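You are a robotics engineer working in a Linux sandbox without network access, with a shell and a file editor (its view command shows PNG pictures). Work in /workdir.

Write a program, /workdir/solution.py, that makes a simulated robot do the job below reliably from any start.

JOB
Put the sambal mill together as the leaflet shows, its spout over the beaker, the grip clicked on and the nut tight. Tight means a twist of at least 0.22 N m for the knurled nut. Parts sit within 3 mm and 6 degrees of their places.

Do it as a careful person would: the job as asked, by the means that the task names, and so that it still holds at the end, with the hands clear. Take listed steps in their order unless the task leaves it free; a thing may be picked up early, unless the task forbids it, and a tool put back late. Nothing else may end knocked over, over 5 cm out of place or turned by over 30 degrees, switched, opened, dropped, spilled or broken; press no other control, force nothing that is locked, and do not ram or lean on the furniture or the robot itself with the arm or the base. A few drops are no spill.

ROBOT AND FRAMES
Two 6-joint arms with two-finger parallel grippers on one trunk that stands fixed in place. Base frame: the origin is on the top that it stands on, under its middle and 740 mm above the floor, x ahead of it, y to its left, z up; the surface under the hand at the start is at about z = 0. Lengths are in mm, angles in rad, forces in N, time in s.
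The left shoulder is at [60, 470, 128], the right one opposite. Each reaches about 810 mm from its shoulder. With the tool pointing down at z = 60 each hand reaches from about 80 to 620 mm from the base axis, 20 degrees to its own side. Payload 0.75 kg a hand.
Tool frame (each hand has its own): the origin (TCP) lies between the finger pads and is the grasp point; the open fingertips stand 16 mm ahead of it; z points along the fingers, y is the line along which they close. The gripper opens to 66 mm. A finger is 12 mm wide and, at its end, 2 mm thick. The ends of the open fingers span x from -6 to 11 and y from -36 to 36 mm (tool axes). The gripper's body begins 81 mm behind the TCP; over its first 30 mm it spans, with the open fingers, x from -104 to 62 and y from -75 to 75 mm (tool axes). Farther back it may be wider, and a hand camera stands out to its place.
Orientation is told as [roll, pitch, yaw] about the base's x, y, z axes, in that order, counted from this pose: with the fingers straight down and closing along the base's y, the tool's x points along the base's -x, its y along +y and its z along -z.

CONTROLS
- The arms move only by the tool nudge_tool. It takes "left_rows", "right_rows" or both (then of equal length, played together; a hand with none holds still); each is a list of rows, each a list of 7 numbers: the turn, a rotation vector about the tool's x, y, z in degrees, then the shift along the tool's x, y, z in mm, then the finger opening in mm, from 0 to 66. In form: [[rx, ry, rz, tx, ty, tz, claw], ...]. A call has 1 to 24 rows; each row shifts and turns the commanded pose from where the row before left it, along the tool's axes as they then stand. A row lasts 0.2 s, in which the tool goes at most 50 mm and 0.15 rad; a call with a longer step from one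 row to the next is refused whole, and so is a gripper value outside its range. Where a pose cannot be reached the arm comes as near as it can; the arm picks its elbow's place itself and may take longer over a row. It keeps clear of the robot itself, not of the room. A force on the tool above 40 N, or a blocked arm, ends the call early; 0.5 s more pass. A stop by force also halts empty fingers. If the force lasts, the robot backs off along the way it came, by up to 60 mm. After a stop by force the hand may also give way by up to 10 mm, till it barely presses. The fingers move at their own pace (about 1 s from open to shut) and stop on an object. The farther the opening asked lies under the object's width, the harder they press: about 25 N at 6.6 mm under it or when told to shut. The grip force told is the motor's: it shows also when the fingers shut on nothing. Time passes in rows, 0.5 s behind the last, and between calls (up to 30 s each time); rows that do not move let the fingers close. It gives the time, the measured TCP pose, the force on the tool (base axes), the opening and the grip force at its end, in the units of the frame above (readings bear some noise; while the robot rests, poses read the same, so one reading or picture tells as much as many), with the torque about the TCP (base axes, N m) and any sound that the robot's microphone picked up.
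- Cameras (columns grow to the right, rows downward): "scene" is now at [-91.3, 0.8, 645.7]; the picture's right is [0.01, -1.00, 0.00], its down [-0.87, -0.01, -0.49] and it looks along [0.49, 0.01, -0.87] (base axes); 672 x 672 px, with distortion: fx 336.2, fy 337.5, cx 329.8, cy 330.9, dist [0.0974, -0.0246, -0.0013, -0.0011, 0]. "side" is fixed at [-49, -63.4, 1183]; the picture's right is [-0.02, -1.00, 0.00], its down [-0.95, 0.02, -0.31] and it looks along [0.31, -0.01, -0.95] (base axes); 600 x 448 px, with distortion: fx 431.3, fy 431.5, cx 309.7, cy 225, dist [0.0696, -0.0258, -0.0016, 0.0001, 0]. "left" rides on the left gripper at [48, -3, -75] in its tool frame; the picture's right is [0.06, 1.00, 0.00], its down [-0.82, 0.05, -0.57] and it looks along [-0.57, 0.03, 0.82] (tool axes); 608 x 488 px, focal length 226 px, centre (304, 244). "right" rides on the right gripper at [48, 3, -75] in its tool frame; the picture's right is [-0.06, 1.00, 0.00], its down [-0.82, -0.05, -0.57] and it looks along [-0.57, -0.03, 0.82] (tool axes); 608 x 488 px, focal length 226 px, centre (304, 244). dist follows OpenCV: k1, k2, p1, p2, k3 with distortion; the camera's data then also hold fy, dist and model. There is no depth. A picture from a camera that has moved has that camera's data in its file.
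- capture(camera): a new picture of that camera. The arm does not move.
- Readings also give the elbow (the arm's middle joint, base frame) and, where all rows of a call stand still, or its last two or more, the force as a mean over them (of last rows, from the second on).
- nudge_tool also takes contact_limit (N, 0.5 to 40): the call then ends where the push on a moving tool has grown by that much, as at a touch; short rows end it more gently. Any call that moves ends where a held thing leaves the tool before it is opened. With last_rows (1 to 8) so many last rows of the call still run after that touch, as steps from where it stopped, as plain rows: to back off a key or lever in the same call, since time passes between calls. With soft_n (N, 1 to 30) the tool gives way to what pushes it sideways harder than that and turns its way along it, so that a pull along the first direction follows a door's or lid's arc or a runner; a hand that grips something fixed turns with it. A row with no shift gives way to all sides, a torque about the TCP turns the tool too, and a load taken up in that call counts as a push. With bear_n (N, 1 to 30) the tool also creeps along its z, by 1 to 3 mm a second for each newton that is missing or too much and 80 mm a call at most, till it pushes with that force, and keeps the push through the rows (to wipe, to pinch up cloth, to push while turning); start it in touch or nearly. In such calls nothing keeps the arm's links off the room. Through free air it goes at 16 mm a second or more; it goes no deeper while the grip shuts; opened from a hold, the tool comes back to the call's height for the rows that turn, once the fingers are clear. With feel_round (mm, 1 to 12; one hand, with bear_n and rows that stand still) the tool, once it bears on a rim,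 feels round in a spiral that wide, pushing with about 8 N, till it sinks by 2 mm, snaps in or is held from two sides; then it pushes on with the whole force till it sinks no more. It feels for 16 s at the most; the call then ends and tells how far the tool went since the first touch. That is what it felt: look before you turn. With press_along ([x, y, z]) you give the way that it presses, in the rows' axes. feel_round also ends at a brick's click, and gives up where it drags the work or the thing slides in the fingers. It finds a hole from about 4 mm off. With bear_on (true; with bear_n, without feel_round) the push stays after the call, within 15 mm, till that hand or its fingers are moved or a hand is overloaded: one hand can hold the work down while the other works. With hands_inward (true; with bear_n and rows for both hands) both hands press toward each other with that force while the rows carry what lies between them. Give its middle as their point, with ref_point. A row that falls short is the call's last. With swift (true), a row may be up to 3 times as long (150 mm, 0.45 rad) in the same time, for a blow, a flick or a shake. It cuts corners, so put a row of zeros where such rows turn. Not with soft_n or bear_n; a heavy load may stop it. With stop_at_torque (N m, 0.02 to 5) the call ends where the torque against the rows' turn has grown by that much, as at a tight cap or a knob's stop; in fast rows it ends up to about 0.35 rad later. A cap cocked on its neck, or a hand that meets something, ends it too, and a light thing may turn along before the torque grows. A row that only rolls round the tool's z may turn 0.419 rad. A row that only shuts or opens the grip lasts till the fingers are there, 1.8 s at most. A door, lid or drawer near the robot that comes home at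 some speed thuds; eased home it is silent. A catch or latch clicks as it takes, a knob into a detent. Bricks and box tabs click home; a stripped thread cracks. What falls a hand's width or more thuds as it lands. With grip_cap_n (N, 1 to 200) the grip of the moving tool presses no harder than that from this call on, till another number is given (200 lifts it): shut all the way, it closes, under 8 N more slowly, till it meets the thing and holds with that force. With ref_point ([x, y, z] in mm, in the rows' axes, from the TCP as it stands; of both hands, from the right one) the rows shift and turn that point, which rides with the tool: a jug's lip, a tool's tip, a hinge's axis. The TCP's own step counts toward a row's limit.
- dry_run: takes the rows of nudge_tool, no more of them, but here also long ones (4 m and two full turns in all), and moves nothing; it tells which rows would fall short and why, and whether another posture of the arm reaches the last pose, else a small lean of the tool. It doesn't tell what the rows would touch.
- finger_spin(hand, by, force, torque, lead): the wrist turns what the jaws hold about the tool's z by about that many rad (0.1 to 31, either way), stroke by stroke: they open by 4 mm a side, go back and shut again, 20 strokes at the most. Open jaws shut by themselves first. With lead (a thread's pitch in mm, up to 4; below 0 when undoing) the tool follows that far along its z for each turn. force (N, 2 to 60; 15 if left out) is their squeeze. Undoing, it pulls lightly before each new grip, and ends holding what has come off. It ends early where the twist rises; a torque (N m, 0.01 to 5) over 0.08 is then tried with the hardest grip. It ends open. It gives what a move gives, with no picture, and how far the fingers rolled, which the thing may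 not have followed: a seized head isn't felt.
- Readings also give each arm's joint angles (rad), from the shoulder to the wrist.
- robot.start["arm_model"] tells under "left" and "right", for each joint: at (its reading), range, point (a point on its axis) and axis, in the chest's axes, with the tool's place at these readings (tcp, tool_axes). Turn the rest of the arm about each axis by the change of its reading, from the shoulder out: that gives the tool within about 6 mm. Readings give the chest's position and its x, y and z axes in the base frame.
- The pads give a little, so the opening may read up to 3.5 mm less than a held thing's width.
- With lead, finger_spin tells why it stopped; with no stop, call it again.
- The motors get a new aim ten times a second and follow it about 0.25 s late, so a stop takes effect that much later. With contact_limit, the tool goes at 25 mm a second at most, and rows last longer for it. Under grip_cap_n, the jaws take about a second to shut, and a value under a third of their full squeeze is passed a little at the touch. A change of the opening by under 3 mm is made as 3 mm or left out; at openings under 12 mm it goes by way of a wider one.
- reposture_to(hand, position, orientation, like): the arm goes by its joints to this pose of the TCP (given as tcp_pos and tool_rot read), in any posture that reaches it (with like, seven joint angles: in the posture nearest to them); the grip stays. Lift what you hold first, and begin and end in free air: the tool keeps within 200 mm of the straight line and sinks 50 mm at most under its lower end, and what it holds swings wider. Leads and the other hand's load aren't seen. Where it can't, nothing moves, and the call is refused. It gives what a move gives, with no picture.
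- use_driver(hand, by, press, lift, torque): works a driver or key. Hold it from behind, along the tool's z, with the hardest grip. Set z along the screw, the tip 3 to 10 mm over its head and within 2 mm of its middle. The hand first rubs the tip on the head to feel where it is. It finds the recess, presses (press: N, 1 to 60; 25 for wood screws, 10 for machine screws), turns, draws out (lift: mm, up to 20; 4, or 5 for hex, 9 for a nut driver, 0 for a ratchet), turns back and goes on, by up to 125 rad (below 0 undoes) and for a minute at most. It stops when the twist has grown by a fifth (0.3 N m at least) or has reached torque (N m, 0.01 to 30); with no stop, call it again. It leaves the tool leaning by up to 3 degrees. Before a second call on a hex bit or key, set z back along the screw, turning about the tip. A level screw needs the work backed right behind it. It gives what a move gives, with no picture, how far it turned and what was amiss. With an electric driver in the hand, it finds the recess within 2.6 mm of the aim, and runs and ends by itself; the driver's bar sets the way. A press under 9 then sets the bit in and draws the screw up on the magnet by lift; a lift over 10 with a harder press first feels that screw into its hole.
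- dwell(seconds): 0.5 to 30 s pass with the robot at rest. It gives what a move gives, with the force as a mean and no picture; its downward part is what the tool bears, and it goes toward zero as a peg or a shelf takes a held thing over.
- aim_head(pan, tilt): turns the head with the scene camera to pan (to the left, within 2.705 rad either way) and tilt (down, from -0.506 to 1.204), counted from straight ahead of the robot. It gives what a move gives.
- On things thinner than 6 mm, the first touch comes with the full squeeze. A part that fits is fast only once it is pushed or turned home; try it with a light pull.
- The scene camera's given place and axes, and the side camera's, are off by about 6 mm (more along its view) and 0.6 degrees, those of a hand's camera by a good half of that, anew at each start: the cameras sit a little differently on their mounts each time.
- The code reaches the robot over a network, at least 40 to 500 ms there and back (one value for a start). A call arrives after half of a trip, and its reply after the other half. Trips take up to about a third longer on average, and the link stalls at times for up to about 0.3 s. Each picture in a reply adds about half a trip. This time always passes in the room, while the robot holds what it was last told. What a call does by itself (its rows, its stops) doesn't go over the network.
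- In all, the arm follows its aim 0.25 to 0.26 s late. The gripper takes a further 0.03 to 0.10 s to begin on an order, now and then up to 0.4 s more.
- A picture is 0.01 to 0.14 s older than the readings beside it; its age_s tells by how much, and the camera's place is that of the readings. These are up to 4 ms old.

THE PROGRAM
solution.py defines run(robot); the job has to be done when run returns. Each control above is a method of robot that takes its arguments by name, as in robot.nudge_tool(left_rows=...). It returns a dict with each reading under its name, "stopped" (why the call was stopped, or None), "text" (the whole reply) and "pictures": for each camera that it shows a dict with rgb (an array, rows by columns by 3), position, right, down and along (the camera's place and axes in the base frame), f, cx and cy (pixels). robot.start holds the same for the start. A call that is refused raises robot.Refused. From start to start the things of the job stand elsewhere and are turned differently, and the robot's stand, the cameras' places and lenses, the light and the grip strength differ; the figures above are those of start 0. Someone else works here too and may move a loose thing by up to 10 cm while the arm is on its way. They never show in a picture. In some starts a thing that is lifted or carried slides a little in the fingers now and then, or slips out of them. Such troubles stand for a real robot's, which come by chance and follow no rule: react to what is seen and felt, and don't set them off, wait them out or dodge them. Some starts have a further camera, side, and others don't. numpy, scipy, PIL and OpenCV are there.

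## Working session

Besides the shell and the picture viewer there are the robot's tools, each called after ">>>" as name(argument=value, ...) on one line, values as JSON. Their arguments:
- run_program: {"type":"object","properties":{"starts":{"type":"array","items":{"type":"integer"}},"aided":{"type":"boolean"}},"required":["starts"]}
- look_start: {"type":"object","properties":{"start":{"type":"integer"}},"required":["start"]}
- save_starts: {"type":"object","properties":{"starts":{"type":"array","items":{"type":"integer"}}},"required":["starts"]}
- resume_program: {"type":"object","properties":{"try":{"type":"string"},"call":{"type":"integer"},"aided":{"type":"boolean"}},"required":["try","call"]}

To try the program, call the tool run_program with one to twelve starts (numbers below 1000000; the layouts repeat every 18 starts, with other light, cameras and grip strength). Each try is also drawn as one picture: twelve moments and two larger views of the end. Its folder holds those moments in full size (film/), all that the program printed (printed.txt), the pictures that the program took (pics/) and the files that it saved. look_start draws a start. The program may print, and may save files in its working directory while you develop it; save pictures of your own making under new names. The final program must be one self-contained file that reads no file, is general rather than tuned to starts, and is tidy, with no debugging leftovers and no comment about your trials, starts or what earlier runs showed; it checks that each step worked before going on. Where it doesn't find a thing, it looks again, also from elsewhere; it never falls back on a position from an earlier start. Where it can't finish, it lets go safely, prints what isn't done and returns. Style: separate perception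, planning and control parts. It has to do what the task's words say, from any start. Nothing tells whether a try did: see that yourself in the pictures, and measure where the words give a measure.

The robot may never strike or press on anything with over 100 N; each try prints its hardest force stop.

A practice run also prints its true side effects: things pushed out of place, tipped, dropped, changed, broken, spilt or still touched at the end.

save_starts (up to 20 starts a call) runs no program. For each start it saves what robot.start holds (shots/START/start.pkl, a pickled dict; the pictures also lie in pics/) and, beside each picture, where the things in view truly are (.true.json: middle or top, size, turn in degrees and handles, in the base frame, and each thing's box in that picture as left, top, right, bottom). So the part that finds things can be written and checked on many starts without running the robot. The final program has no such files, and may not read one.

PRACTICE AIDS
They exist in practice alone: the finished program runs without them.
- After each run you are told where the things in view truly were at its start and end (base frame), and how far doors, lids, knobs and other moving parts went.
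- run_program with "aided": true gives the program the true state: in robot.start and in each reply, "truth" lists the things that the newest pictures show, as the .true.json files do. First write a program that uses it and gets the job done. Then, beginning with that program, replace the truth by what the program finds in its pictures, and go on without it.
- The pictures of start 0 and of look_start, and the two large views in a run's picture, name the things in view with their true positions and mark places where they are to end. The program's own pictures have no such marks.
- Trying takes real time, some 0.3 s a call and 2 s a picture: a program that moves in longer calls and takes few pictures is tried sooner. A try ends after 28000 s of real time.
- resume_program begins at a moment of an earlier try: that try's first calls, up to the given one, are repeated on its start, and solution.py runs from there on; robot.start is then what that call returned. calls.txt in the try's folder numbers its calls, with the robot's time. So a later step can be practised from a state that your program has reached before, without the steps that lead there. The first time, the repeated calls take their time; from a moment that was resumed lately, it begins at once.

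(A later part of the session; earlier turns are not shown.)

```bash
cd /workdir/dev/src; cat a_head.py b_shapes.py c_vision.py
```

```text
"""Assembles the sambal mill with two arms, guided by the head camera and the hand cameras.

The file has four parts: geometry (frames and the shapes of the things), perception, planning and control.
Lengths are in mm; angles are in degrees unless a name says otherwise.
"""
from typing import NamedTuple

import cv2
import numpy as np
from scipy import ndimage
from scipy.optimize import least_squares, linear_sum_assignment
from scipy.spatial import ConvexHull, cKDTree
from scipy.spatial.transform import Rotation

UP = np.array([0.0, 0.0, 1.0])


class Trouble(Exception):
    """A step did not work out."""


# ======================================================================================================
# Geometry
# ======================================================================================================

def turn(axis, degrees):
    """Rotation matrix about a named axis or a vector."""
    if isinstance(axis, str):
        axis = np.eye(3)['xyz'.index(axis)]
    return Rotation.from_rotvec(unit(axis) * np.radians(degrees)).as_matrix()


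def rotvec(matrix):
    return np.degrees(Rotation.from_matrix(matrix).as_rotvec())


def from_rotvec(degrees):
    return Rotation.from_rotvec(np.radians(degrees)).as_matrix()


def unit(vector):
    vector = np.asarray(vector, float)
    return vector / (np.linalg.norm(vector, axis=-1, keepdims=True) + 1e-12)


def frame(position=(0, 0, 0), axes=np.eye(3)):
    pose = np.eye(4)
    pose[:3, :3], pose[:3, 3] = axes, position
    return pose


def standing(x, y, z=0.0, yaw=0.0):
    return frame((x, y, z), turn('z', yaw))


def inverse(pose):
    return frame(-pose[:3, :3].T @ pose[:3, 3], pose[:3, :3].T)


def carry(pose, points):
    return np.asarray(points, float) @ pose[:3, :3].T + pose[:3, 3]


def shifted(pose, shift):
    return frame(pose[:3, 3] + shift, pose[:3, :3])


def stepped(pose, step):
    """The pose shifted by step[:3] and turned about its own origin by the rotation vector step[3:]."""
    return frame(pose[:3, 3] + step[:3], from_rotvec(step[3:]) @ pose[:3, :3])


def step_between(start, end):
    return np.concatenate([end[:3, 3] - start[:3, 3], rotvec(end[:3, :3] @ start[:3, :3].T)])


def yaw_of(pose):
    return np.degrees(np.arctan2(pose[1, 0] - pose[0, 1], pose[0, 0] + pose[1, 1]))


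def angle_between(a, b):
    return np.degrees(np.arccos(np.clip(unit(a) @ unit(b), -1, 1)))


def wrap(degrees, period=360.0):
    return (degrees + period / 2) % period - period / 2


def aligning(a, b):
    """The smallest rotation that takes direction a to direction b."""
    axis = np.cross(a, b)
    return turn(axis, angle_between(a, b)) if np.linalg.norm(axis) > 1e-9 else np.eye(3)


def regular(corners, flats, phase=0.0, centre=(0, 0)):
    """Regular polygon by its width across flats; the first flat faces the direction phase."""
    angles = np.radians(phase + (np.arange(corners) + 0.5) * 360 / corners)
    return np.c_[np.cos(angles), np.sin(angles)] * flats / 2 / np.cos(np.pi / corners) + centre


def rectangle(x0, x1, y0, y1):
    return np.array([(x0, y0), (x1, y0), (x1, y1), (x0, y1)], float)


class Outline:
    """A filled polygon with a quick test of whether points lie well inside it."""
    CELL = 0.25

    def __init__(self, corners, margin):
        corners = np.asarray(corners, float)
        self.low = corners.min(0) - 2
        size = np.ceil((corners.max(0) + 2 - self.low) / self.CELL).astype(int)
        grid = np.zeros((size[1], size[0]), np.uint8)
        cv2.fillPoly(grid, [np.round((corners - self.low) / self.CELL * 16).astype(np.int32)], 1, shift=4)
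        reach = int(round(abs(margin) / self.CELL))
        self.grid = (cv2.erode if margin > 0 else cv2.dilate)(grid, np.ones((2 * reach + 1,) * 2, np.uint8)) > 0

    def holds(self, a, b):
        column = np.clip((a - self.low[0]) / self.CELL + 0.5, 0, self.grid.shape[1] - 1).astype(np.intp)
        row = np.clip((b - self.low[1]) / self.CELL + 0.5, 0, self.grid.shape[0] - 1).astype(np.intp)
        return self.grid[row, column]


def circle(radius, step):
    angles = np.linspace(0, 2 * np.pi, int(np.ceil(2 * np.pi * radius / step)), endpoint=False)
    return radius * np.c_[np.cos(angles), np.sin(angles)]


def along_outline(corners, step):
    """Points on a closed polygon, no farther apart than step."""
    return np.vstack([np.linspace(a, b, int(np.ceil(np.linalg.norm(b - a) / step)), endpoint=False)
                      for a, b in zip(corners, np.roll(corners, -1, 0))])


class Shape:
    """A rigid thing: the edges that show in pictures, the solids that hide them and points on its skin."""
    SKIN, GRAIN = 0.5, 6.0

    def __init__(self, spacing=1.5):
        self.spacing = spacing
        self.cloud, self.pieces = np.zeros((0, 3)), []
        self.points, self.tangents, self.labels = np.zeros((0, 3)), np.zeros((0, 3)), np.zeros(0, int)
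        self.names, self.cones, self.solids = [], [], []
        self.low = self.high = np.zeros(3)

    def _edge(self, points, tangents, name):
        self.points = np.vstack([self.points, points])
        self.tangents = np.vstack([self.tangents, tangents])
        self.labels = np.r_[self.labels, np.full(len(points), len(self.names))]
        self.names.append(name)
        return self

    def _skin(self, loops):
        first = len(self.cloud)
        self.cloud = np.vstack([self.cloud, *loops])
        self.pieces.append((first, len(self.cloud)))
        self.low, self.high = self.cloud.min(0) - 1, self.cloud.max(0) + 1

    def ring(self, radius, z, centre=(0, 0), arc=(0, 360)):
        count = max(12, int(np.radians(arc[1] - arc[0]) * radius / self.spacing))
        angles = np.radians(arc[0] + (np.arange(count) + 0.5) / count * (arc[1] - arc[0]))
        cos, sin = np.cos(angles), np.sin(angles)
        points = np.c_[centre[0] + radius * cos, centre[1] + radius * sin, np.full(count, z)]
        return self._edge(points, np.c_[-sin, cos, np.zeros(count)], ('ring', radius, z, tuple(centre)))

    def line(self, start, end):
        start, end = np.array(start, float), np.array(end, float)
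        count = max(2, int(np.linalg.norm(end - start) / self.spacing))
        share = (np.arange(count)[:, None] + 0.5) / count
        return self._edge(start + share * (end - start), np.tile(unit(end - start), (count, 1)),
                          ('line', tuple(start), tuple(end)))

    def loop(self, corners, z):
        for a, b in zip(corners, np.roll(corners, -1, 0)):
            self.line((*a, z), (*b, z))
        return self

    def posts(self, corners, z0, z1):
        for corner in corners:
            self.line((*corner, z0), (*corner, z1))
        return self

    def flank(self, r0, z0, r1, z1, centre=(0, 0)):
        """The two outline edges of a cylinder or cone, which move with the viewpoint."""
        self.cones.append((r0, z0, r1, z1, centre, len(self.names)))
        self.names.append(('flank', r0, z0, r1, z1, tuple(centre)))
        return self

    def lathe(self, profile, centre=(0, 0)):
        profile = np.array(profile, float)
        self._skin([np.c_[circle(r, self.GRAIN) + centre, np.full(len(circle(r, self.GRAIN)), z)]
                    for r, z in along_outline(profile, self.GRAIN)])
        profile[profile[:, 0] == 0, 0] = -1.5
        outline = Outline(profile, self.SKIN)
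        self.solids.append((True, lambda p: outline.holds(np.hypot(p[..., 0] - centre[0], p[..., 1] - centre[1]),
                                                          p[..., 2])))
        return self

    def prism(self, corners, z0, z1, solid=True):
        """Adds an upright prism or, with solid false, cuts it out of what has been added so far."""
        skin = self.SKIN if solid else -self.SKIN
        outline = Outline(corners, skin)
        if solid:
            rim = along_outline(corners, self.GRAIN)
            self._skin([np.c_[rim, np.full(len(rim), z)]
                        for z in np.linspace(z0, z1, int(np.ceil((z1 - z0) / self.GRAIN)) + 1)])
        self.solids.append((solid, lambda p: outline.holds(p[..., 0], p[..., 1])
                            & (p[..., 2] > z0 + skin) & (p[..., 2] < z1 - skin)))
        return self

    def holds(self, points):
        inside = np.zeros(points.shape[:-1], bool)
        for solid, test in self.solids:
            inside = inside | test(points) if solid else inside & ~test(points)
        return inside

    def hides(self, points, eye):
        """Which points (in the shape's frame) it hides from the eye."""
        hidden = np.zeros(len(points), bool)
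        if not self.solids:
            return hidden
        rays = eye - points
        length = np.linalg.norm(rays, axis=1)
        rays = rays / length[:, None] + 1e-9
        a, b = (self.low - points) / rays, (self.high - points) / rays
        enter = np.maximum(np.minimum(a, b).max(1), 0)
        leave = np.minimum(np.maximum(a, b).min(1), length)
        hit = np.flatnonzero(leave > enter)
        if len(hit):
            depth = enter[hit, None] + np.arange(0, (leave - enter)[hit].max() + 1, 1.0)
            depth = np.minimum(depth, leave[hit, None])
            hidden[hit] = self.holds(points[hit, None] + depth[..., None] * rays[hit, None]).any(1)
        return hidden

    def edges(self, eye):
        """Points, tangents and labels of all edges as seen from the eye (in the shape's frame)."""
        points, tangents, labels = [self.points], [self.tangents], [self.labels]
        for r0, z0, r1, z1, centre, label in self.cones:
            away = eye[:2] - centre
            cosine = (r0 + (r1 - r0) / (z1 - z0) * (eye[2] - z0)) / (np.hypot(*away) + 1e-9)
            if abs(cosine) >= 0.98:
                continue
            count = max(2, int(np.hypot(r1 - r0, z1 - z0) / self.spacing))
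            share = (np.arange(count)[:, None] + 0.5) / count
            for side in (-1, 1):
                angle = np.arctan2(away[1], away[0]) + side * np.arccos(cosine)
                out = np.array([np.cos(angle), np.sin(angle)])
                start, end = np.r_[centre + r0 * out, z0], np.r_[centre + r1 * out, z1]
                points.append(start + share * (end - start))
                tangents.append(np.tile(unit(end - start), (count, 1)))
                labels.append(np.full(count, label))
        return np.vstack(points), np.vstack(tangents), np.concatenate(labels)


# The shapes of the things. Each stands on z = 0 with its axis at the origin. The base's x runs from the beaker's
# ring to the spindle, the pan's spout points along its -x and the crank's arm along its +x.

PLATE_TOP, FLANGE_TOP, BOSS_TOP, SPINDLE_TOP, SPINDLE_RADIUS = 8.8, 69.0, 85.5, 216.0, 4.8
RING_X, CRANK_LENGTH, PIN_TOP = -92.6, 85.0, 35.0


def tube(spacing, inner, outer, z0, z1):
    shape = Shape(spacing).lathe([(inner, z0), (outer, z0), (outer, z1), (inner, z1)])
    return shape.ring(outer, z0).ring(outer, z1).ring(inner, z1).flank(outer, z0, outer, z1)


def base_shape():
    plate, boss, r = rectangle(-130.5, 54.3, -69.5, 69.5), regular(4, 20.2), SPINDLE_RADIUS
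    shape = Shape(1.5).prism(plate, 0, PLATE_TOP).loop(plate, PLATE_TOP).loop(plate, 0)
    for bolt in rectangle(-115.8, 40.3, -55.5, 55.5):
        shape.ring(6.6, 13.7, bolt)
    shape.ring(27.5, 11.2, (RING_X, 0))
    shape.lathe([(0, 0), (33.7, 0), (33.7, PLATE_TOP), (21.2, 22.8), (21.2, 63.5), (34, 63.5), (34, FLANGE_TOP),
                 (0, FLANGE_TOP)])
    shape.lathe([(0, FLANGE_TOP), (r, FLANGE_TOP), (r, SPINDLE_TOP), (0, SPINDLE_TOP)])
    shape.ring(21.2, 22.8).flank(21.2, 22.8, 21.2, 63.5).ring(34, 63.5).ring(34, FLANGE_TOP)
    shape.prism(boss, FLANGE_TOP - 1, BOSS_TOP).loop(boss, FLANGE_TOP).loop(boss, BOSS_TOP)
    shape.posts(boss, FLANGE_TOP, BOSS_TOP)
    return shape.flank(r, BOSS_TOP, r, SPINDLE_TOP).ring(r, SPINDLE_TOP).ring(r, 195.5)


def beaker_shape():
    shape = Shape(1.5).lathe([(0, 0), (26, 0), (28, 45), (26, 45), (24, 3), (0, 3)])
    return shape.ring(28, 45).ring(26, 45).ring(26, 0).ring(24, 3).flank(26, 0, 28, 45)


def pan_shape():
    hole = regular(4, 21.2)
    shape = Shape(1.5).lathe([(0, 0), (55, 0), (55, 28), (52, 28), (52, 4), (0, 4)]).prism(hole, -1, 4, False)
    shape.prism(rectangle(-80, -50, -13.8, 13.8), 0, 28).prism(rectangle(-81, -45, -11, 11), 4, 29, False)
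    for radius, z in ((55, 28), (52, 28), (55, 0), (52, 4)):
        shape.ring(radius, z, arc=(-166, 166))
    for side in (-1, 1):
        for y, z in ((13.8, 28), (11, 28), (13.8, 0), (11, 4)):
            shape.line((-52, side * y, z), (-80, side * y, z))
        shape.line((-80, side * 13.8, 0), (-80, side * 13.8, 28))
    return shape.line((-80, -11, 4), (-80, 11, 4)).loop(hole, 4).flank(55, 0, 55, 28)


def stone_shape():
    hole = regular(4, 21.0)
    shape = Shape(1.2).lathe([(0, 0), (29, 0), (29, 22), (0, 22)]).prism(hole, -1, 23, False)
    return shape.loop(hole, 22).ring(29, 22).ring(29, 0).flank(29, 0, 29, 22)


def runner_shape():
    hexagon = regular(6, 19.4, 30)
    shape = tube(1.2, 18.8, 29, 0, 21.5).lathe([(5.4, 0), (12.5, 0), (12.5, 67), (5.4, 67)])
    shape.prism(hexagon, 66, 78).loop(hexagon, 78).loop(hexagon, 67).posts(hexagon, 67, 78)
    return shape.flank(12.5, 21.5, 12.5, 67).ring(12.5, 67).ring(5.4, 80)


def hopper_shape():
    shape = Shape(1.5).lathe([(30, 0), (33, 0), (33, 6), (28, 11), (51, 35.4), (51, 46), (48, 46), (48, 36),
                              (23.6, 9.5), (23.6, 6), (30, 6)])
    shape.ring(51, 46).ring(48, 46).ring(51, 35.4).ring(48, 36).ring(23.6, 9.5).ring(33, 0).ring(33, 6)
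    return shape.flank(51, 35.4, 51, 46).flank(28, 11, 51, 35.4).flank(33, 0, 33, 6)


def crank_shape():
    end = (CRANK_LENGTH, 0)
    shape = Shape(1.0).lathe([(5.3, 0), (17, 0), (17, 14), (15, 14), (15, 17), (5.3, 17)])
    shape.prism(rectangle(12, CRANK_LENGTH, -8, 8), 0, 10.2)
    shape.lathe([(0, 0), (11, 0), (11, 10.2), (4, 10.2), (4, PIN_TOP), (0, PIN_TOP)], end)
    shape.ring(17, 0).ring(17, 14).ring(15, 17).ring(5.3, 17).flank(17, 0, 17, 14)
    shape.ring(11, 0, end).ring(11, 10.2, end, (-135, 135)).flank(11, 0, 11, 10.2, end)
    for y, z in ((-8, 0), (8, 0), (-8, 10.2), (8, 10.2)):
        shape.line((16, y, z), (CRANK_LENGTH - 8, y, z))
    return shape.flank(4, 10.2, 4, PIN_TOP - 1, end).ring(4, PIN_TOP - 1, end).ring(4, 10.2, end)


def nut_shape():
    return tube(0.8, 5.2, 16.8, 4, 15).lathe([(5.2, 0), (10, 0), (10, 5), (5.2, 5)])


def grip_shape():
    profile = [(11.5, 0), (11.5, 25), (14.8, 30), (14.8, 42), (10, 48)]
    shape = Shape(1.0).lathe([(0, 0)] + profile + [(0, 48)])
    for (r0, z0), (r1, z1) in zip(profile, profile[1:]):
        shape.flank(r0, z0, r1, z1)
    return shape.ring(11.5, 0).ring(14.8, 30).ring(14.8, 42).ring(10, 48)


def leaflet_shape():
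    shape = Shape(4.0).prism(rectangle(0, 2, -210, 210), 0, 300)
    for y in (-150, -90, -30, 30, 90, 150):
        shape.prism(rectangle(0, 2, y - 30, y + 30), 0, 300)
    for z in (0, 97, 186, 275, 300):
        shape.line((-1, -205, z), (-1, 205, z))
    for y, z0, z1 in ((-210, 0, 300), (-122, 97, 275), (-41, 8, 275), (41, 97, 275), (122, 8, 275), (210, 0, 300)):
        shape.line((-1, y, z0), (-1, y, z1))
    return shape


def robot_body():
    """The mast and the feet of the arms as (shape, pose)."""
    mast = Shape().lathe([(0, 0), (49, 0), (49, 46), (0, 46)]).prism(regular(4, 62), 46, 110)
    foot = Shape().lathe([(0, 0), (108, 0), (108, 20), (0, 20)]).lathe([(0, 20), (66, 20), (62, 150), (0, 150)])
    foot.prism(rectangle(-215, 0, -60, 60), 0, 80)
    return [(mast, standing(0, 0)), (Shape().prism(regular(4, 38), 0, 450), frame((-10, 0, 105), turn('y', -19))),
            (foot, standing(60, 470)), (foot, standing(60, -470))]


ROBOT_BODY = robot_body()
SHAPES = {'base': base_shape(), 'leaflet': leaflet_shape(),
          'beaker': beaker_shape(), 'pan': pan_shape(), 'stone': stone_shape(),
          'spacer': tube(0.6, 5.8, 9, 0, 10).ring(5.8, 0), 'runner': runner_shape(), 'hopper': hopper_shape(),
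          'crank': crank_shape(), 'spring': tube(0.6, 6.5, 9.4, 0.8, 17.2), 'nut': nut_shape(), 'grip': grip_shape()}


# ======================================================================================================
# Perception: pictures and the fitting of shapes to their edges
# ======================================================================================================

class View:
    """One picture with its camera."""

    def __init__(self, picture):
        self.rgb = np.asarray(picture['rgb'])[..., :3]
        axes = np.array([picture['right'], picture['down'], picture['along']], float).T
        self.pose = frame(picture['position'], Rotation.from_matrix(axes).as_matrix())
        self.focal = np.array([picture['f'], picture.get('fy', picture['f'])], float)
        self.centre = np.array([picture['cx'], picture['cy']], float) - 0.5
        self.dist = np.array(picture.get('dist', np.zeros(5)), float)
        self.size = np.array(self.rgb.shape[1::-1])
        self.blocked = np.zeros(self.rgb.shape[:2], bool)
        self._slopes = {}

    @property
    def eye(self):
        return self.pose[:3, 3]

    def project(self, points):
        local = (np.asarray(points, float) - self.eye) @ self.pose[:3, :3]
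        flat = local[..., :2] / np.maximum(local[..., 2:], 1.0)
        if self.dist.any():
            k1, k2, p1, p2, k3 = self.dist
            x, y = flat[..., 0], flat[..., 1]
            rr = np.minimum(x * x + y * y, 3.0)
            gain = 1 + rr * (k1 + rr * (k2 + rr * k3))
            flat = np.stack([x * gain + 2 * p1 * x * y + p2 * (rr + 2 * x * x),
                             y * gain + 2 * p2 * x * y + p1 * (rr + 2 * y * y)], -1)
        return flat * self.focal + self.centre

    def rays(self, pixels):
        flat = (np.asarray(pixels, float).reshape(-1, 2) - self.centre) / self.focal
        if self.dist.any():
            flat = cv2.undistortPoints(flat[:, None], np.eye(3), self.dist)[:, 0]
        return unit(np.c_[flat, np.ones(len(flat))] @ self.pose[:3, :3].T)

    def on_level(self, pixels, z):
        rays = self.rays(pixels)
        return self.eye + rays * ((z - self.eye[2]) / np.minimum(rays[:, 2], -1e-3))[:, None]

    def shows(self, pixels, border=3):
        inside = ((pixels > border) & (pixels < self.size - 1 - border)).all(-1)
        at = np.clip(np.round(pixels), 0, self.size - 1).astype(np.intp)
        return inside & ~self.blocked[at[..., 1], at[..., 0]]

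    def slopes(self, blur):
        """Structure tensor (xx, xy, yy) of the picture's colour slopes, in units of the grain's slope."""
        if blur not in self._slopes:
            tone = cv2.GaussianBlur(np.sqrt(self.rgb.astype(np.float32) + 6), (0, 0), blur)
            grey = tone.mean(2, keepdims=True)
            tone = np.concatenate([grey, 1.2 * (tone - grey)], 2)
            gx, gy = (cv2.Scharr(tone, cv2.CV_32F, dx, 1 - dx, scale=1 / 32) for dx in (1, 0))
            tensor = np.dstack([(gx * gx).sum(2), (gx * gy).sum(2), (gy * gy).sum(2)])
            grain = max(float(np.median(tensor[..., 0] + tensor[..., 2])) / 2, (0.012 / blur) ** 2)
            self._slopes[blur] = tensor / grain
        return self._slopes[blur]

    def contrast(self, pixels, normals, blur):
        """How sharply the picture changes across the given normals (pixels: rows by columns by 2)."""
        where = pixels.astype(np.float32)
        tensor = cv2.remap(self.slopes(blur), where[..., 0], where[..., 1], cv2.INTER_LINEAR)
        nx, ny = normals[..., 0], normals[..., 1]
        across = tensor[..., 0] * nx * nx + 2 * tensor[..., 1] * nx * ny + tensor[..., 2] * ny * ny
        along = tensor[..., 0] + tensor[..., 2] - across
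        return np.sqrt(np.maximum(across - 2.0 * along, 0))


def edge_worth(contrast):
    """From 0 for grain to 1 for a plain edge."""
    return contrast ** 2 / (contrast ** 2 + 6.0 ** 2)


class Trace:
    """The edges of a shape that one view can see, in the shape's frame."""

    def __init__(self, view, shape, pose, others=()):
        eye = carry(inverse(pose), view.eye)
        points, tangents, labels = shape.edges(eye)
        world = carry(pose, points)
        keep = view.shows(view.project(world)) & ((world - view.eye) @ view.pose[:3, 2] > 20)
        keep[keep] = ~shape.hides(points[keep], eye)
        for other, other_pose in others:
            back = inverse(other_pose)
            keep[keep] = ~other.hides(carry(back, world[keep]), carry(back, view.eye))
        self.view, self.points, self.tangents, self.labels = view, points[keep], tangents[keep], labels[keep]
        self.lengths = np.minimum(self.place(pose)[3] * shape.spacing, 4.0)

    def place(self, pose):
        """World points, their pixels, the edges' normals in the picture and pixels per mm along the edges."""
        world = carry(pose, self.points)
        pixels = self.view.project(world)
        along = (self.view.project(world + 0.1 * self.tangents @ pose[:3, :3].T) - pixels) * 10
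        return world, pixels, unit(along)[:, ::-1] * (1, -1), np.linalg.norm(along, axis=1)

    def score(self, pose, blur=0.8):
        """The share of the edges' length that the picture bears out."""
        if not len(self.points):
            return 0.0
        _, pixels, normals, _ = self.place(pose)
        worth = edge_worth(self.view.contrast(pixels[None], normals[None], blur)[0])
        return float(worth @ self.lengths / self.lengths.sum())

    def match(self, pose, spread):
        """For each point the offset to the likeliest edge across it, its weight and its change per pose step."""
        world, pixels, normals, _ = self.place(pose)
        offsets = np.arange(-2.5 * spread - 1, 2.5 * spread + 1.01, 0.5)
        contrast = self.view.contrast(pixels[:, None] + offsets[:, None] * normals[:, None], normals[:, None],
                                      0.8 if spread < 3 else 1.4)
        before, here, after = contrast[:, :-2], contrast[:, 1:-1], contrast[:, 2:]
        peak = (here >= before) & (here > after)
        where = offsets[1:-1] + 0.25 * (after - before) / np.maximum(2 * here - before - after, 1e-6) * peak
        merit = peak * edge_worth(here) * np.exp(-0.5 * (where / spread) ** 2)
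        best = np.argmax(merit * (1 + 0.15 * np.log1p(here)), 1)
        rows = np.arange(len(best))
        pull = np.stack([((self.view.project(world + 0.1 * axis) - pixels) * normals).sum(1) * 10
                         for axis in np.eye(3)], 1)
        change = np.c_[pull, np.radians(np.cross(world - pose[:3, 3], pull))]
        return where[rows, best], merit[rows, best] * self.lengths, change


class Fit:
    """A fitted pose, the share of its edges that were found, their length in pixels and the pose's covariance."""

    def __init__(self, pose, score, length, covariance):
        self.pose, self.score, self.length, self.covariance = pose, score, length, covariance


def fit_shape(view, shape, pose, doubt, others=(), spreads=(4, 3, 2, 2, 1.3, 1.3, 0.9, 0.9), prior=None):
    """Moves the pose till the shape's edges lie on the picture's.

    doubt holds the six standard deviations (or the covariance) of the prior pose, by default the given one.
    """
    prior = pose if prior is None else prior
    doubt = np.asarray(doubt, float)
    belief = np.diag(1 / doubt ** 2) if doubt.ndim == 1 else np.linalg.inv(doubt)
    known = belief
    for count, spread in enumerate(spreads):
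        if count % 3 == 0:
            trace = Trace(view, shape, pose, others)
            if len(trace.points) < 8:
                return Fit(pose, 0.0, 0.0, np.linalg.inv(belief))
        offsets, weights, change = trace.match(pose, spread)
        weights = weights * 0.4 / max(spread, 1.0)
        known = belief + change.T @ (change * weights[:, None])
        pull = change.T @ (weights * offsets) + belief @ step_between(pose, prior)
        pose = stepped(pose, np.linalg.solve(known, pull))
    return Fit(pose, trace.score(pose), float(trace.lengths.sum()), np.linalg.inv(known))


def spun(pose, yaws):
    """The pose turned about the upright through its origin by each of the yaws."""
    return [frame(pose[:3, 3], turn('z', yaw) @ pose[:3, :3]) for yaw in yaws]


def seek_shape(view, shape, starts, doubt, reach, others=(), keep=3):
    """Tries the shape within reach of each of the poses in starts and fits the likeliest tries."""
    step = 1.6 * np.linalg.norm(starts[0][:3, 3] - view.eye) / view.focal[0]
    line = np.arange(-int(reach / step), int(reach / step) + 1) * step
    shifts = np.stack(np.broadcast_arrays(line[:, None], line, 0.0), -1)
    tries = []
    for start in starts:
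        trace = Trace(view, shape, start, others)
        if len(trace.points) < 8:
            continue
        some = slice(None, None, 1 + len(trace.points) // 140)
        world, _, normals, _ = trace.place(start)
        pixels = view.project(world[some] + shifts.reshape(-1, 1, 3))
        worth = edge_worth(view.contrast(pixels, normals[some], 1.4) * 0.4) * view.shows(pixels)
        scores = worth.mean(1).reshape(shifts.shape[:2])
        for at in zip(*np.nonzero(scores == ndimage.maximum_filter(scores, 5))):
            tries.append((scores[at], start, shifts[at]))
    tries.sort(key=lambda entry: -entry[0])
    fits = [fit_shape(view, shape, shifted(start, shift), doubt, others) for _, start, shift in tries[:keep]]
    return max(fits, key=lambda fit: fit.score, default=Fit(starts[0], 0.0, 0.0, np.eye(6)))


def silhouette(view, shape, pose, border=0):
    """The pixels that a thing covers, its holes included, and a border round them."""
    covered = np.zeros(view.blocked.shape, np.uint8)
    pixels = np.round(view.project(carry(pose, shape.cloud))).astype(np.int32)
    for first, last in shape.pieces:
        cv2.fillConvexPoly(covered, cv2.convexHull(np.clip(pixels[first:last], -2000, 2000)), 1)
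    return cv2.dilate(covered, np.ones((2 * border + 1,) * 2, np.uint8)) > 0
```

```bash
cd /workdir/dev/src; cat d_survey.py e_hand.py f_kin.py g_clear.py
```

```text
# ======================================================================================================
# Perception: finding the things on the table
# ======================================================================================================

TABLE_X, TABLE_Y, CELL = (-190.0, 720.0), (-580.0, 580.0), 2.5
TABLE_GRID = np.stack(np.meshgrid(np.arange(*TABLE_X, CELL), np.arange(*TABLE_Y, CELL), indexing='ij'), -1)

# Of each part: its colour, the radius and height of its bulk, and the yaws at which it looks different.
LOOKS = {'beaker': ('grey', 26, 36, (0,)), 'pan': ('grey', 52, 20, range(0, 360, 12)),
         'stone': ('dark', 28, 14, range(0, 90, 15)), 'spacer': ('brass', 9, 6, (0,)),
         'runner': ('dark', 29, 18, (0, 15, 30, 45)), 'hopper': ('grey', 48, 36, (0,)),
         'crank': ('green', 16, 9, range(0, 360, 8)), 'spring': ('grey', 10, 9, (0,)), 'nut': ('brass', 16, 9, (0,)),
         'grip': ('wood', 16, 14, range(0, 360, 15))}
LYING = frame((0, 0, 14.0), turn('y', -84)) @ frame((0, 0, -24))


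def ramp(values, low, high):
    return np.clip((values - low) / (high - low), 0, 1).astype(np.float32)


def from_above(view, layer, z):
    """A layer of the picture, laid out on the table's grid at this height."""
    pixels = view.project(np.dstack([TABLE_GRID, np.full(TABLE_GRID.shape[:2], z)])).astype(np.float32)
    return cv2.remap(layer.astype(np.float32), pixels[..., 0], pixels[..., 1], cv2.INTER_LINEAR)


def colour_layers(view):
    """How much each pixel looks like each material, judged against the bare table around it."""
    tone = np.log(cv2.GaussianBlur(view.rgb.astype(np.float32), (0, 0), 0.7) + 3)
    tone = np.dstack([tone.mean(2), tone[..., 0] - tone[..., 1], tone[..., 1] - tone[..., 2]])
    spots = view.project(np.dstack([TABLE_GRID, np.zeros(TABLE_GRID.shape[:2])])[20:-80:3, 40:-40:3].reshape(-1, 3))
    spots = np.round(spots[view.shows(spots)]).astype(np.intp)
    table = np.median(tone[spots[:, 1], spots[:, 0]], 0)
    for limits in ((0.3, 0.06, 0.08), (0.12, 0.04, 0.05)):
        bare = ((np.abs(tone - table) < limits).all(2) & ~view.blocked).astype(np.float32)[..., None]
        sums = cv2.blur(cv2.blur(np.dstack([tone * bare, bare]), (61, 61)), (61, 61))
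        table = (sums[..., :3] + 0.02 * table) / (sums[..., 3:] + 0.02)
    light, red, yellow = np.moveaxis(tone - table, 2, 0)
    grey = ramp(np.abs(red), 0.16, 0.1) * ramp(yellow, 0.16, 0.08) * ramp(light + 2 * yellow, -0.16, -0.36)
    layers = {'grey': grey, 'dark': grey * ramp(light, -0.35, -0.55), 'green': ramp(red, -0.12, -0.25),
              'brass': ramp(yellow - red, 0.05, 0.2) * ramp(red, -0.02, 0.05),
              'wood': ramp(red, 0.16, 0.28) * ramp(red, 0.9, 0.7) * ramp(yellow - red, 0.15, 0.0),
              'any': np.maximum(ramp(light, -0.25, -0.45), ramp(np.hypot(red, yellow), 0.12, 0.2))}
    return {name: layer * ~view.blocked for name, layer in layers.items()}


def peaks(scores, count, floor, apart):
    """Table positions of the highest local peaks."""
    found = np.argwhere((scores == ndimage.maximum_filter(scores, int(apart / CELL))) & (scores > floor))
    found = found[np.argsort(-scores[found[:, 0], found[:, 1]])[:count]]
    return TABLE_GRID[found[:, 0], found[:, 1]]


def disc_mean(grid, radius):
    size = 2 * int(round(radius / CELL)) + 1
    disc = cv2.getStructuringElement(cv2.MORPH_ELLIPSE, (size, size)).astype(np.float32)
    return cv2.filter2D(grid, -1, disc / disc.sum())


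def covered_by(view, things, border):
    return np.any([silhouette(view, shape, pose, border) for shape, pose in things], 0)


def find_base(view):
    """The base's fit in a picture of the whole table, or None."""
    green = from_above(view, colour_layers(view)['green'], PLATE_TOP)
    middles = peaks(disc_mean(green, 70), 1, 0.3, 100)
    if not len(middles):
        return None
    starts = [standing(*middles[0], 0, yaw) @ frame((25, 0, 0)) for yaw in range(0, 360, 6)]
    fit = seek_shape(view, SHAPES['base'], starts, (10, 10, 6, 0.7, 0.7, 4), 36, ROBOT_BODY, keep=5)
    return fit if fit.score > 0.3 else None


def find_leaflet(view, base):
    """The pose of the leaflet, which leans somewhere behind the base, or None."""
    starts = [standing(base[0, 3] + 200, y, 0, yaw) @ frame(axes=turn('y', 26))
              for y in (-280, 0, 280) for yaw in (-4, 0, 4)]
    fit = seek_shape(view, SHAPES['leaflet'], starts, (10, 10, 4, 0.7, 2, 4), 145, keep=5)
    return fit.pose if fit.score > 0.3 else None


def find_clutter(view, known):
    """Points that stand for whatever else lies on the table."""
    strange = colour_layers(view)['any'] * ~covered_by(view, known, 9)
    cells = TABLE_GRID[::4, ::4][(disc_mean(from_above(view, strange, 10), 8) > 0.5)[::4, ::4]]
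    return np.vstack([np.c_[cells, np.full(len(cells), z)] for z in (10, 30, 50)])


def sightings(view, names, known):
    """(merit, name, pose) wherever one of the named parts may be; known lists the (shape, pose) of all else."""
    free = ~covered_by(view, known, 2)
    layers = {name: layer * free for name, layer in colour_layers(view).items()}
    found = []
    for name in names:
        colour, radius, height, _ = LOOKS[name]
        shape, layer = SHAPES[name], layers[colour]
        grid = from_above(view, layer, height)
        around = from_above(view, np.maximum(layer, layers['any']), height)
        near, wide = 1.1 * radius + 5, 1.5 * radius + 14
        rim = (disc_mean(around, wide) * wide ** 2 - disc_mean(around, near) * near ** 2) / (wide ** 2 - near ** 2)
        for x, y in peaks(disc_mean(grid, radius) - rim, 5, 0.12, 2 * radius):
            start = standing(x, y) @ (LYING if name == 'grip' else np.eye(4))
            fit = seek_resting(view, name, start, 10 + 0.15 * radius, known)
            inside = silhouette(view, shape, fit.pose) & free & ~view.blocked
            outside = silhouette(view, shape, fit.pose, 5) & ~silhouette(view, shape, fit.pose, 2)
            if inside.any() and outside.any():
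                shown = min(1.0, 1.6 * inside.sum() / silhouette(view, shape, fit.pose).sum())
                filled = min(1.0, layer[inside].mean() / 0.45)
                found.append((fit.score * shown * filled * (1 - layer[outside].mean()) ** 2, name, fit.pose))
    return found


def share_out(found):
    """Gives each part at most one place and each place at most one part, so that the merits add up best."""
    names, places, best = sorted({name for _, name, _ in found}), [], {}
    for merit, name, pose in sorted(found, key=lambda entry: -entry[0]):
        middle = middle_of(name, pose)[:2]
        near = [np.linalg.norm(middle - place) < 0.7 * (LOOKS[name][1] + radius) + 8 for place, radius in places]
        if not any(near):
            places.append((middle, LOOKS[name][1]))
        if merit > 0.25:
            best.setdefault((names.index(name), (near + [True]).index(True)), (merit, pose))
    merits = np.zeros((len(names), len(places)))
    for at, (merit, _) in best.items():
        merits[at] = merit ** 2
    return {names[row]: best[row, column][1] for row, column in zip(*linear_sum_assignment(-merits))
            if (row, column) in best}


def middle_of(name, pose):
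    return carry(pose, (0, 0, SHAPES[name].high[2] / 2))


def seek_resting(view, name, start, reach, others, doubt=(6, 6, 2, 0.6, 0.6, 6)):
    """Seeks a part that rests on the table near the start, at any yaw."""
    middle = middle_of(name, start)
    starts = [frame(middle, turn('z', yaw)) @ shifted(start, -middle) for yaw in LOOKS[name][3]]
    return seek_shape(view, SHAPES[name], starts, doubt, reach, others, keep=3 if len(starts) < 5 else 6)
# ======================================================================================================
# Perception: the hands' cameras
# ======================================================================================================

# Corners of the +y finger when shut: front and back of the tip, and a point up each of those two edges.
FINGER = np.array([(7.7, 0.3, 17.7), (-2.0, 0.0, 16.4), (16.4, 21.4, -27.0), (-25.6, 6.6, -48.1)])


def finger_corners(opening):
    return [(FINGER + (0, opening / 2, 0)) * (1, sign, 1) for sign in (-1, 1)]


def mask_fingers(view, hand, opening):
    """Marks the pixels that the fingers and their rail cover."""
    covered = np.zeros(view.blocked.shape, np.uint8)
    covered[-25:] = 1
    for corners, border in zip(finger_corners(opening), (0, view.size[0])):
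        front, back, upper, lower = view.project(carry(hand, corners))
        outline = [back, front, upper, (border, upper[1] - 6), (border, view.size[1]), (lower[0], view.size[1]), lower]
        cv2.fillPoly(covered, [np.round(outline).astype(np.int32)], 1)
    view.blocked = cv2.dilate(covered, np.ones((5, 5), np.uint8)) > 0


def doubt_from_camera(camera, pose, shift, swing):
    """The covariance of a thing's pose that comes from doubt about the camera's place and axes."""
    lever = np.eye(6)
    lever[:3, 3:] = np.radians(np.cross(np.eye(3), pose[:3, 3] - camera[:3, 3])).T
    return lever @ np.diag(np.repeat([shift, swing], 3) ** 2.0) @ lever.T


def fit_mount(picture, mount, opening):
    """Fits the fingers in a hand camera's picture; gives the camera's true pose on the hand and the fit's score."""
    view, fingers = View(picture), Shape(1.5)
    view.pose = mount
    for front, back, upper, lower in finger_corners(opening):
        for start, end in ((front, back), (front, upper), (back, lower)):
            fingers.line(start + 0.05 * (end - start), start + 0.88 * (end - start))
    doubt = doubt_from_camera(mount, np.eye(4), 3.5, 0.3)
    fit = seek_shape(view, fingers, [frame((0, 0, z)) for z in range(-9, 10, 3)], doubt, 9, keep=5)
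    fit = fit_shape(view, fingers, fit.pose, doubt, spreads=(1.3, 1.0, 0.9), prior=np.eye(4))
    return inverse(fit.pose) @ mount, fit.score


class Calibration:
    """The offsets of the arms' joint readings and the base's place, as the hands' sights of the base tell them."""

    def __init__(self, base):
        self.prior = np.r_[base[:2, 3], yaw_of(base), np.zeros(12)]
        self.state, self.sights = self.prior, []

    @property
    def base(self):
        return standing(*self.state[:2], 0, self.state[2])

    def offsets(self, side, state=None):
        first = 3 if side == 'left' else 9
        return (self.state if state is None else state)[first:first + 6]

    def count(self, side):
        return sum(sight[0] == side for sight in self.sights)

    def add(self, side, joints, view, fit):
        """Takes in a fit of the base, made with the arm at these joint angles."""
        doubt = 4 * fit.covariance + doubt_from_camera(view.pose, fit.pose, 1.0, 0.25)
        self.sights.append((side, joints - self.offsets(side), inverse(tool_pose(side, joints)) @ fit.pose,
                            np.linalg.cholesky(np.linalg.inv(doubt)).T))
        self.state = least_squares(self._misfit, self.state, loss='soft_l1', f_scale=2.0, max_nfev=12).x

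    def _misfit(self, state):
        base = standing(*state[:2], 0, state[2])
        misses = [weight @ step_between(tool_pose(side, read + self.offsets(side, state)) @ seen, base)
                  for side, read, seen, weight in self.sights]
        return np.concatenate(misses + [(state - self.prior) / np.r_[8, 8, 1.5, np.full(12, 1.8)]])


def upright(pose):
    """The pose with its tilt taken out."""
    return frame(pose[:3, 3], aligning(pose[:3, 2], UP) @ pose[:3, :3])


def without_spin(pose, like):
    """The pose turned about its own z till it differs from the other by a tilt alone."""
    return frame(pose[:3, 3], aligning(like[:3, 2], pose[:3, 2]) @ like[:3, :3])


def seek_held(view, name, hand, held, doubt, others=()):
    """Fits a part in the fingers; held is its supposed pose in the hand's frame and doubt is in the hand's axes."""
    axes = np.kron(np.eye(2), hand[:3, :3])
    lever = np.eye(6)
    lever[:3, 3:] = np.radians(np.cross(np.eye(3), (hand @ held)[:3, 3] - carry(hand, (3, 0, 10)))).T
    doubt = lever @ axes @ np.diag(np.square(doubt)) @ axes.T @ lever.T
    starts = [shifted(hand @ held, UP * lift) for lift in (0, -3, 3)]
    fit = seek_shape(view, SHAPES[name], starts, doubt, 5, others, keep=4)
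    return fit_shape(view, SHAPES[name], fit.pose, doubt, others, (1.3, 1.0, 0.9, 0.9), hand @ held)


# ======================================================================================================
# Planning: the arms' kinematics
# ======================================================================================================

SHOULDERS = {'left': np.array([60.0, 470.0, 128.0]), 'right': np.array([60.0, -470.0, 128.0])}
JOINT_LOW = np.array([-170.0, -100.0, 6.0, -170.0, 10.0, -171.0])
JOINT_HIGH = np.array([170.0, 66.0, 172.0, 170.0, 122.0, 171.0])
UPPER_ARM, FOREARM, HAND = np.array([60.0, 0.0, 300.0]), 300.0, 200.0
TOOL_DOWN = np.diag([-1.0, 1.0, -1.0])


def about_z_then_y(first, second):
    a, b = np.radians(first), np.radians(second)
    ca, sa, cb, sb = np.cos(a), np.sin(a), np.cos(b), np.sin(b)
    return np.array([[ca * cb, -sa, ca * sb], [sa * cb, ca, sa * sb], [-sb, 0.0, cb]])


def arm_points(side, joints):
    """Elbow, wrist and tool pose at these joint angles."""
    elbow = SHOULDERS[side] + about_z_then_y(joints[0], joints[1]) @ UPPER_ARM
    forearm = about_z_then_y(joints[0], joints[1] + joints[2])
    wrist = elbow + FOREARM * forearm[:, 2]
    axes = forearm @ about_z_then_y(joints[3], joints[4]) @ about_z_then_y(joints[5], 0.0)
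    return elbow, wrist, frame(wrist + HAND * axes[:, 2], axes)


def tool_pose(side, joints):
    return arm_points(side, joints)[2]


def joints_for(side, pose):
    """Joint angles for a tool pose, elbow up; a pose out of reach gives the stretched arm."""
    wrist = pose[:3, 3] - HAND * pose[:3, 2] - SHOULDERS[side]
    upper, crook = np.linalg.norm(UPPER_ARM), np.arctan2(UPPER_ARM[0], UPPER_ARM[2])
    bend = np.arccos(np.clip((wrist @ wrist - upper ** 2 - FOREARM ** 2) / (2 * upper * FOREARM), -1, 1))
    lean = np.arctan2(np.hypot(wrist[0], wrist[1]), wrist[2]) \
        - np.arctan2(FOREARM * np.sin(bend), upper + FOREARM * np.cos(bend))
    heading = np.arctan2(wrist[1], wrist[0])
    hand = about_z_then_y(np.degrees(heading), np.degrees(lean + bend)).T @ pose[:3, :3]
    return np.degrees([heading, lean - crook, bend + crook, np.arctan2(hand[1, 2], hand[0, 2]),
                       np.arccos(np.clip(hand[2, 2], -1, 1)), np.arctan2(hand[2, 1], -hand[2, 0])])


def joint_room(joints):
    """Degrees to the nearest joint limit or to the stretched elbow; below zero the pose is not to be had."""
    return min((joints - JOINT_LOW).min(), (JOINT_HIGH - joints).min(), joints[2] - 30.0)


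def hand_axes(azimuth, lean, camera_up=False):
    """Fingers that lean from straight down toward the azimuth and close level, across that direction."""
    return about_z_then_y(azimuth, -lean) @ about_z_then_y(180.0 * camera_up, 0.0) @ TOOL_DOWN
# ======================================================================================================
# Planning: keeping clear of things
# ======================================================================================================

# Boxes (x0, x1, y0, y1, z0, z1) round the gripper's rail, motor, wrist and what is mounted on it.
HAND_BOXES = [(-20, 20, -75, 75, -98, -81), (-24, 24, -26, 26, -160, -98), (-25, 25, -35, 35, -222, -160),
              (-104, -58, -22, 22, -128, -106), (-60, -20, -22, 22, -135, -112), (44, 62, -10, 10, -94, -74),
              (20, 50, -10, 10, -98, -84)]
FAR_ENOUGH, FOREARM_RADIUS = 40.0, 42.0


def box_corners(x0, x1, y0, y1, z0, z1):
    return np.array([(x, y, z) for x in (x0, x1) for y in (y0, y1) for z in (z0, z1)], float)


class Bulk:
    """The room that the hand takes up at an opening, with the corners of a load, as convex pieces."""

    def __init__(self, opening, load=None):
        wedge = np.vstack([box_corners(-2.5, 8, 0, 2, 17, 17), box_corners(-18, 16.4, 0, 22, -27, -27)])
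        fingers = [(piece + (0, opening / 2, 0)) * (1, sign, 1)
                   for piece in (wedge, box_corners(-27, 20, 5, 42, -81, -25)) for sign in (-1, 1)]
        pieces = fingers + [box_corners(*box) for box in HAND_BOXES] + ([] if load is None else [load])
        self.corners, self.body = np.vstack(pieces), np.vstack(pieces[2:])
        self.low, self.high = self.corners.min(0) - FAR_ENOUGH, self.corners.max(0) + FAR_ENOUGH
        self.planes = np.concatenate([np.resize(np.unique(ConvexHull(piece).equations.round(4), axis=0), (6, 4))
                                      for piece in pieces]).astype(np.float32)

    def gap_to(self, points):
        """The least distance to points given in the hand's frame."""
        points = points[((points > self.low) & (points < self.high)).all(1)].astype(np.float32)
        beyond = self.planes[:, :3] @ points.T + self.planes[:, 3:]
        return float(beyond.reshape(len(self.planes) // 6, 6, -1).max(1).min(initial=FAR_ENOUGH))


def load_corners(name, hold):
    """The corners, in the hand's frame, of a box round a part that is held so."""
    return carry(inverse(hold), box_corners(*np.c_[SHAPES[name].low, SHAPES[name].high].ravel()))


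class Obstacles:
    """Points on everything that an arm must not touch."""

    def __init__(self, things, clutter=np.zeros((0, 3))):
        self.points = np.vstack([carry(pose, shape.cloud) for shape, pose in things] + [clutter])
        self.tree, self.tall = cKDTree(self.points), self.points[self.points[:, 2] > 100][::3]

    def gap(self, side, joints, bulk, tips_too=True):
        """The least distance of hand and forearm from the points and from the table."""
        elbow, wrist, pose = arm_points(side, joints)
        near = self.points[self.tree.query_ball_point(carry(pose, (-15, 0, -70)), 190.0, return_sorted=False)]
        along = np.clip((self.tall - elbow) @ (wrist - elbow) / FOREARM ** 2, 0, 1)
        forearm = np.linalg.norm(self.tall - elbow - along[:, None] * (wrist - elbow), axis=1).min(initial=200.0)
        table = carry(pose, bulk.corners if tips_too else bulk.body)[:, 2].min()
        return min(bulk.gap_to(carry(inverse(pose), near)), forearm - FOREARM_RADIUS, table)


def joint_line(side, start, end, step, swing=7.5):
    """Joint angles from start (left out) to end, so close that the tool goes at most step mm and swing degrees."""
    poses = [tool_pose(side, start + share * (end - start)) for share in np.linspace(0, 1, 9)]
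    moves = np.array([step_between(a, b) for a, b in zip(poses, poses[1:])])
    count = max(np.linalg.norm(moves[:, :3], axis=1).max() * 8 / step, np.abs(end - start).max() / 10,
                np.linalg.norm(moves[:, 3:], axis=1).max() * 8 / swing, 1)
    return list(np.linspace(start, end, int(np.ceil(count)) + 1)[1:])


def find_route(side, start, end, bulk, obstacles, margin=25.0):
    """Joint angles to pass on the way to end that keep the margin, save near the two ends."""
    ends = [(tool_pose(side, joints), obstacles.gap(side, joints, bulk) - 2) for joints in (start, end)]

    def free(a, b):
        for joints in joint_line(side, a, b, 15.0, 5.0):
            pose = tool_pose(side, joints)
            need = min(margin, *(gap + 0.15 * np.linalg.norm(pose[:3, 3] - at[:3, 3]) for at, gap in ends))
            if obstacles.gap(side, joints, bulk) < need:
                return False
        return True

    def moved(pose, shift):
        return joints_for(side, shifted(pose, shift))

    chance = np.random.default_rng(0)
    if free(start, end):
        return [end]
    for count in range(160):
        spread = min(count * 3.0, 90.0)
        first, last = (moved(pose, chance.normal(0, spread, 3) * (1, 1, 0) + UP * chance.uniform(0, 330 - min(
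            pose[2, 3], 270))) for pose, _ in ends)
        middle = moved(tool_pose(side, (start + end) / 2), chance.normal(0, spread, 3) + UP * chance.uniform(20, 160))
        for stops in ([middle], [first], [last], [first, last]):
            route = [start, *stops, end]
            if min(map(joint_room, stops)) > 0 and all(map(free, route, route[1:])):
                return route[1:]
    raise Trouble('there is no free way for the arm')
```

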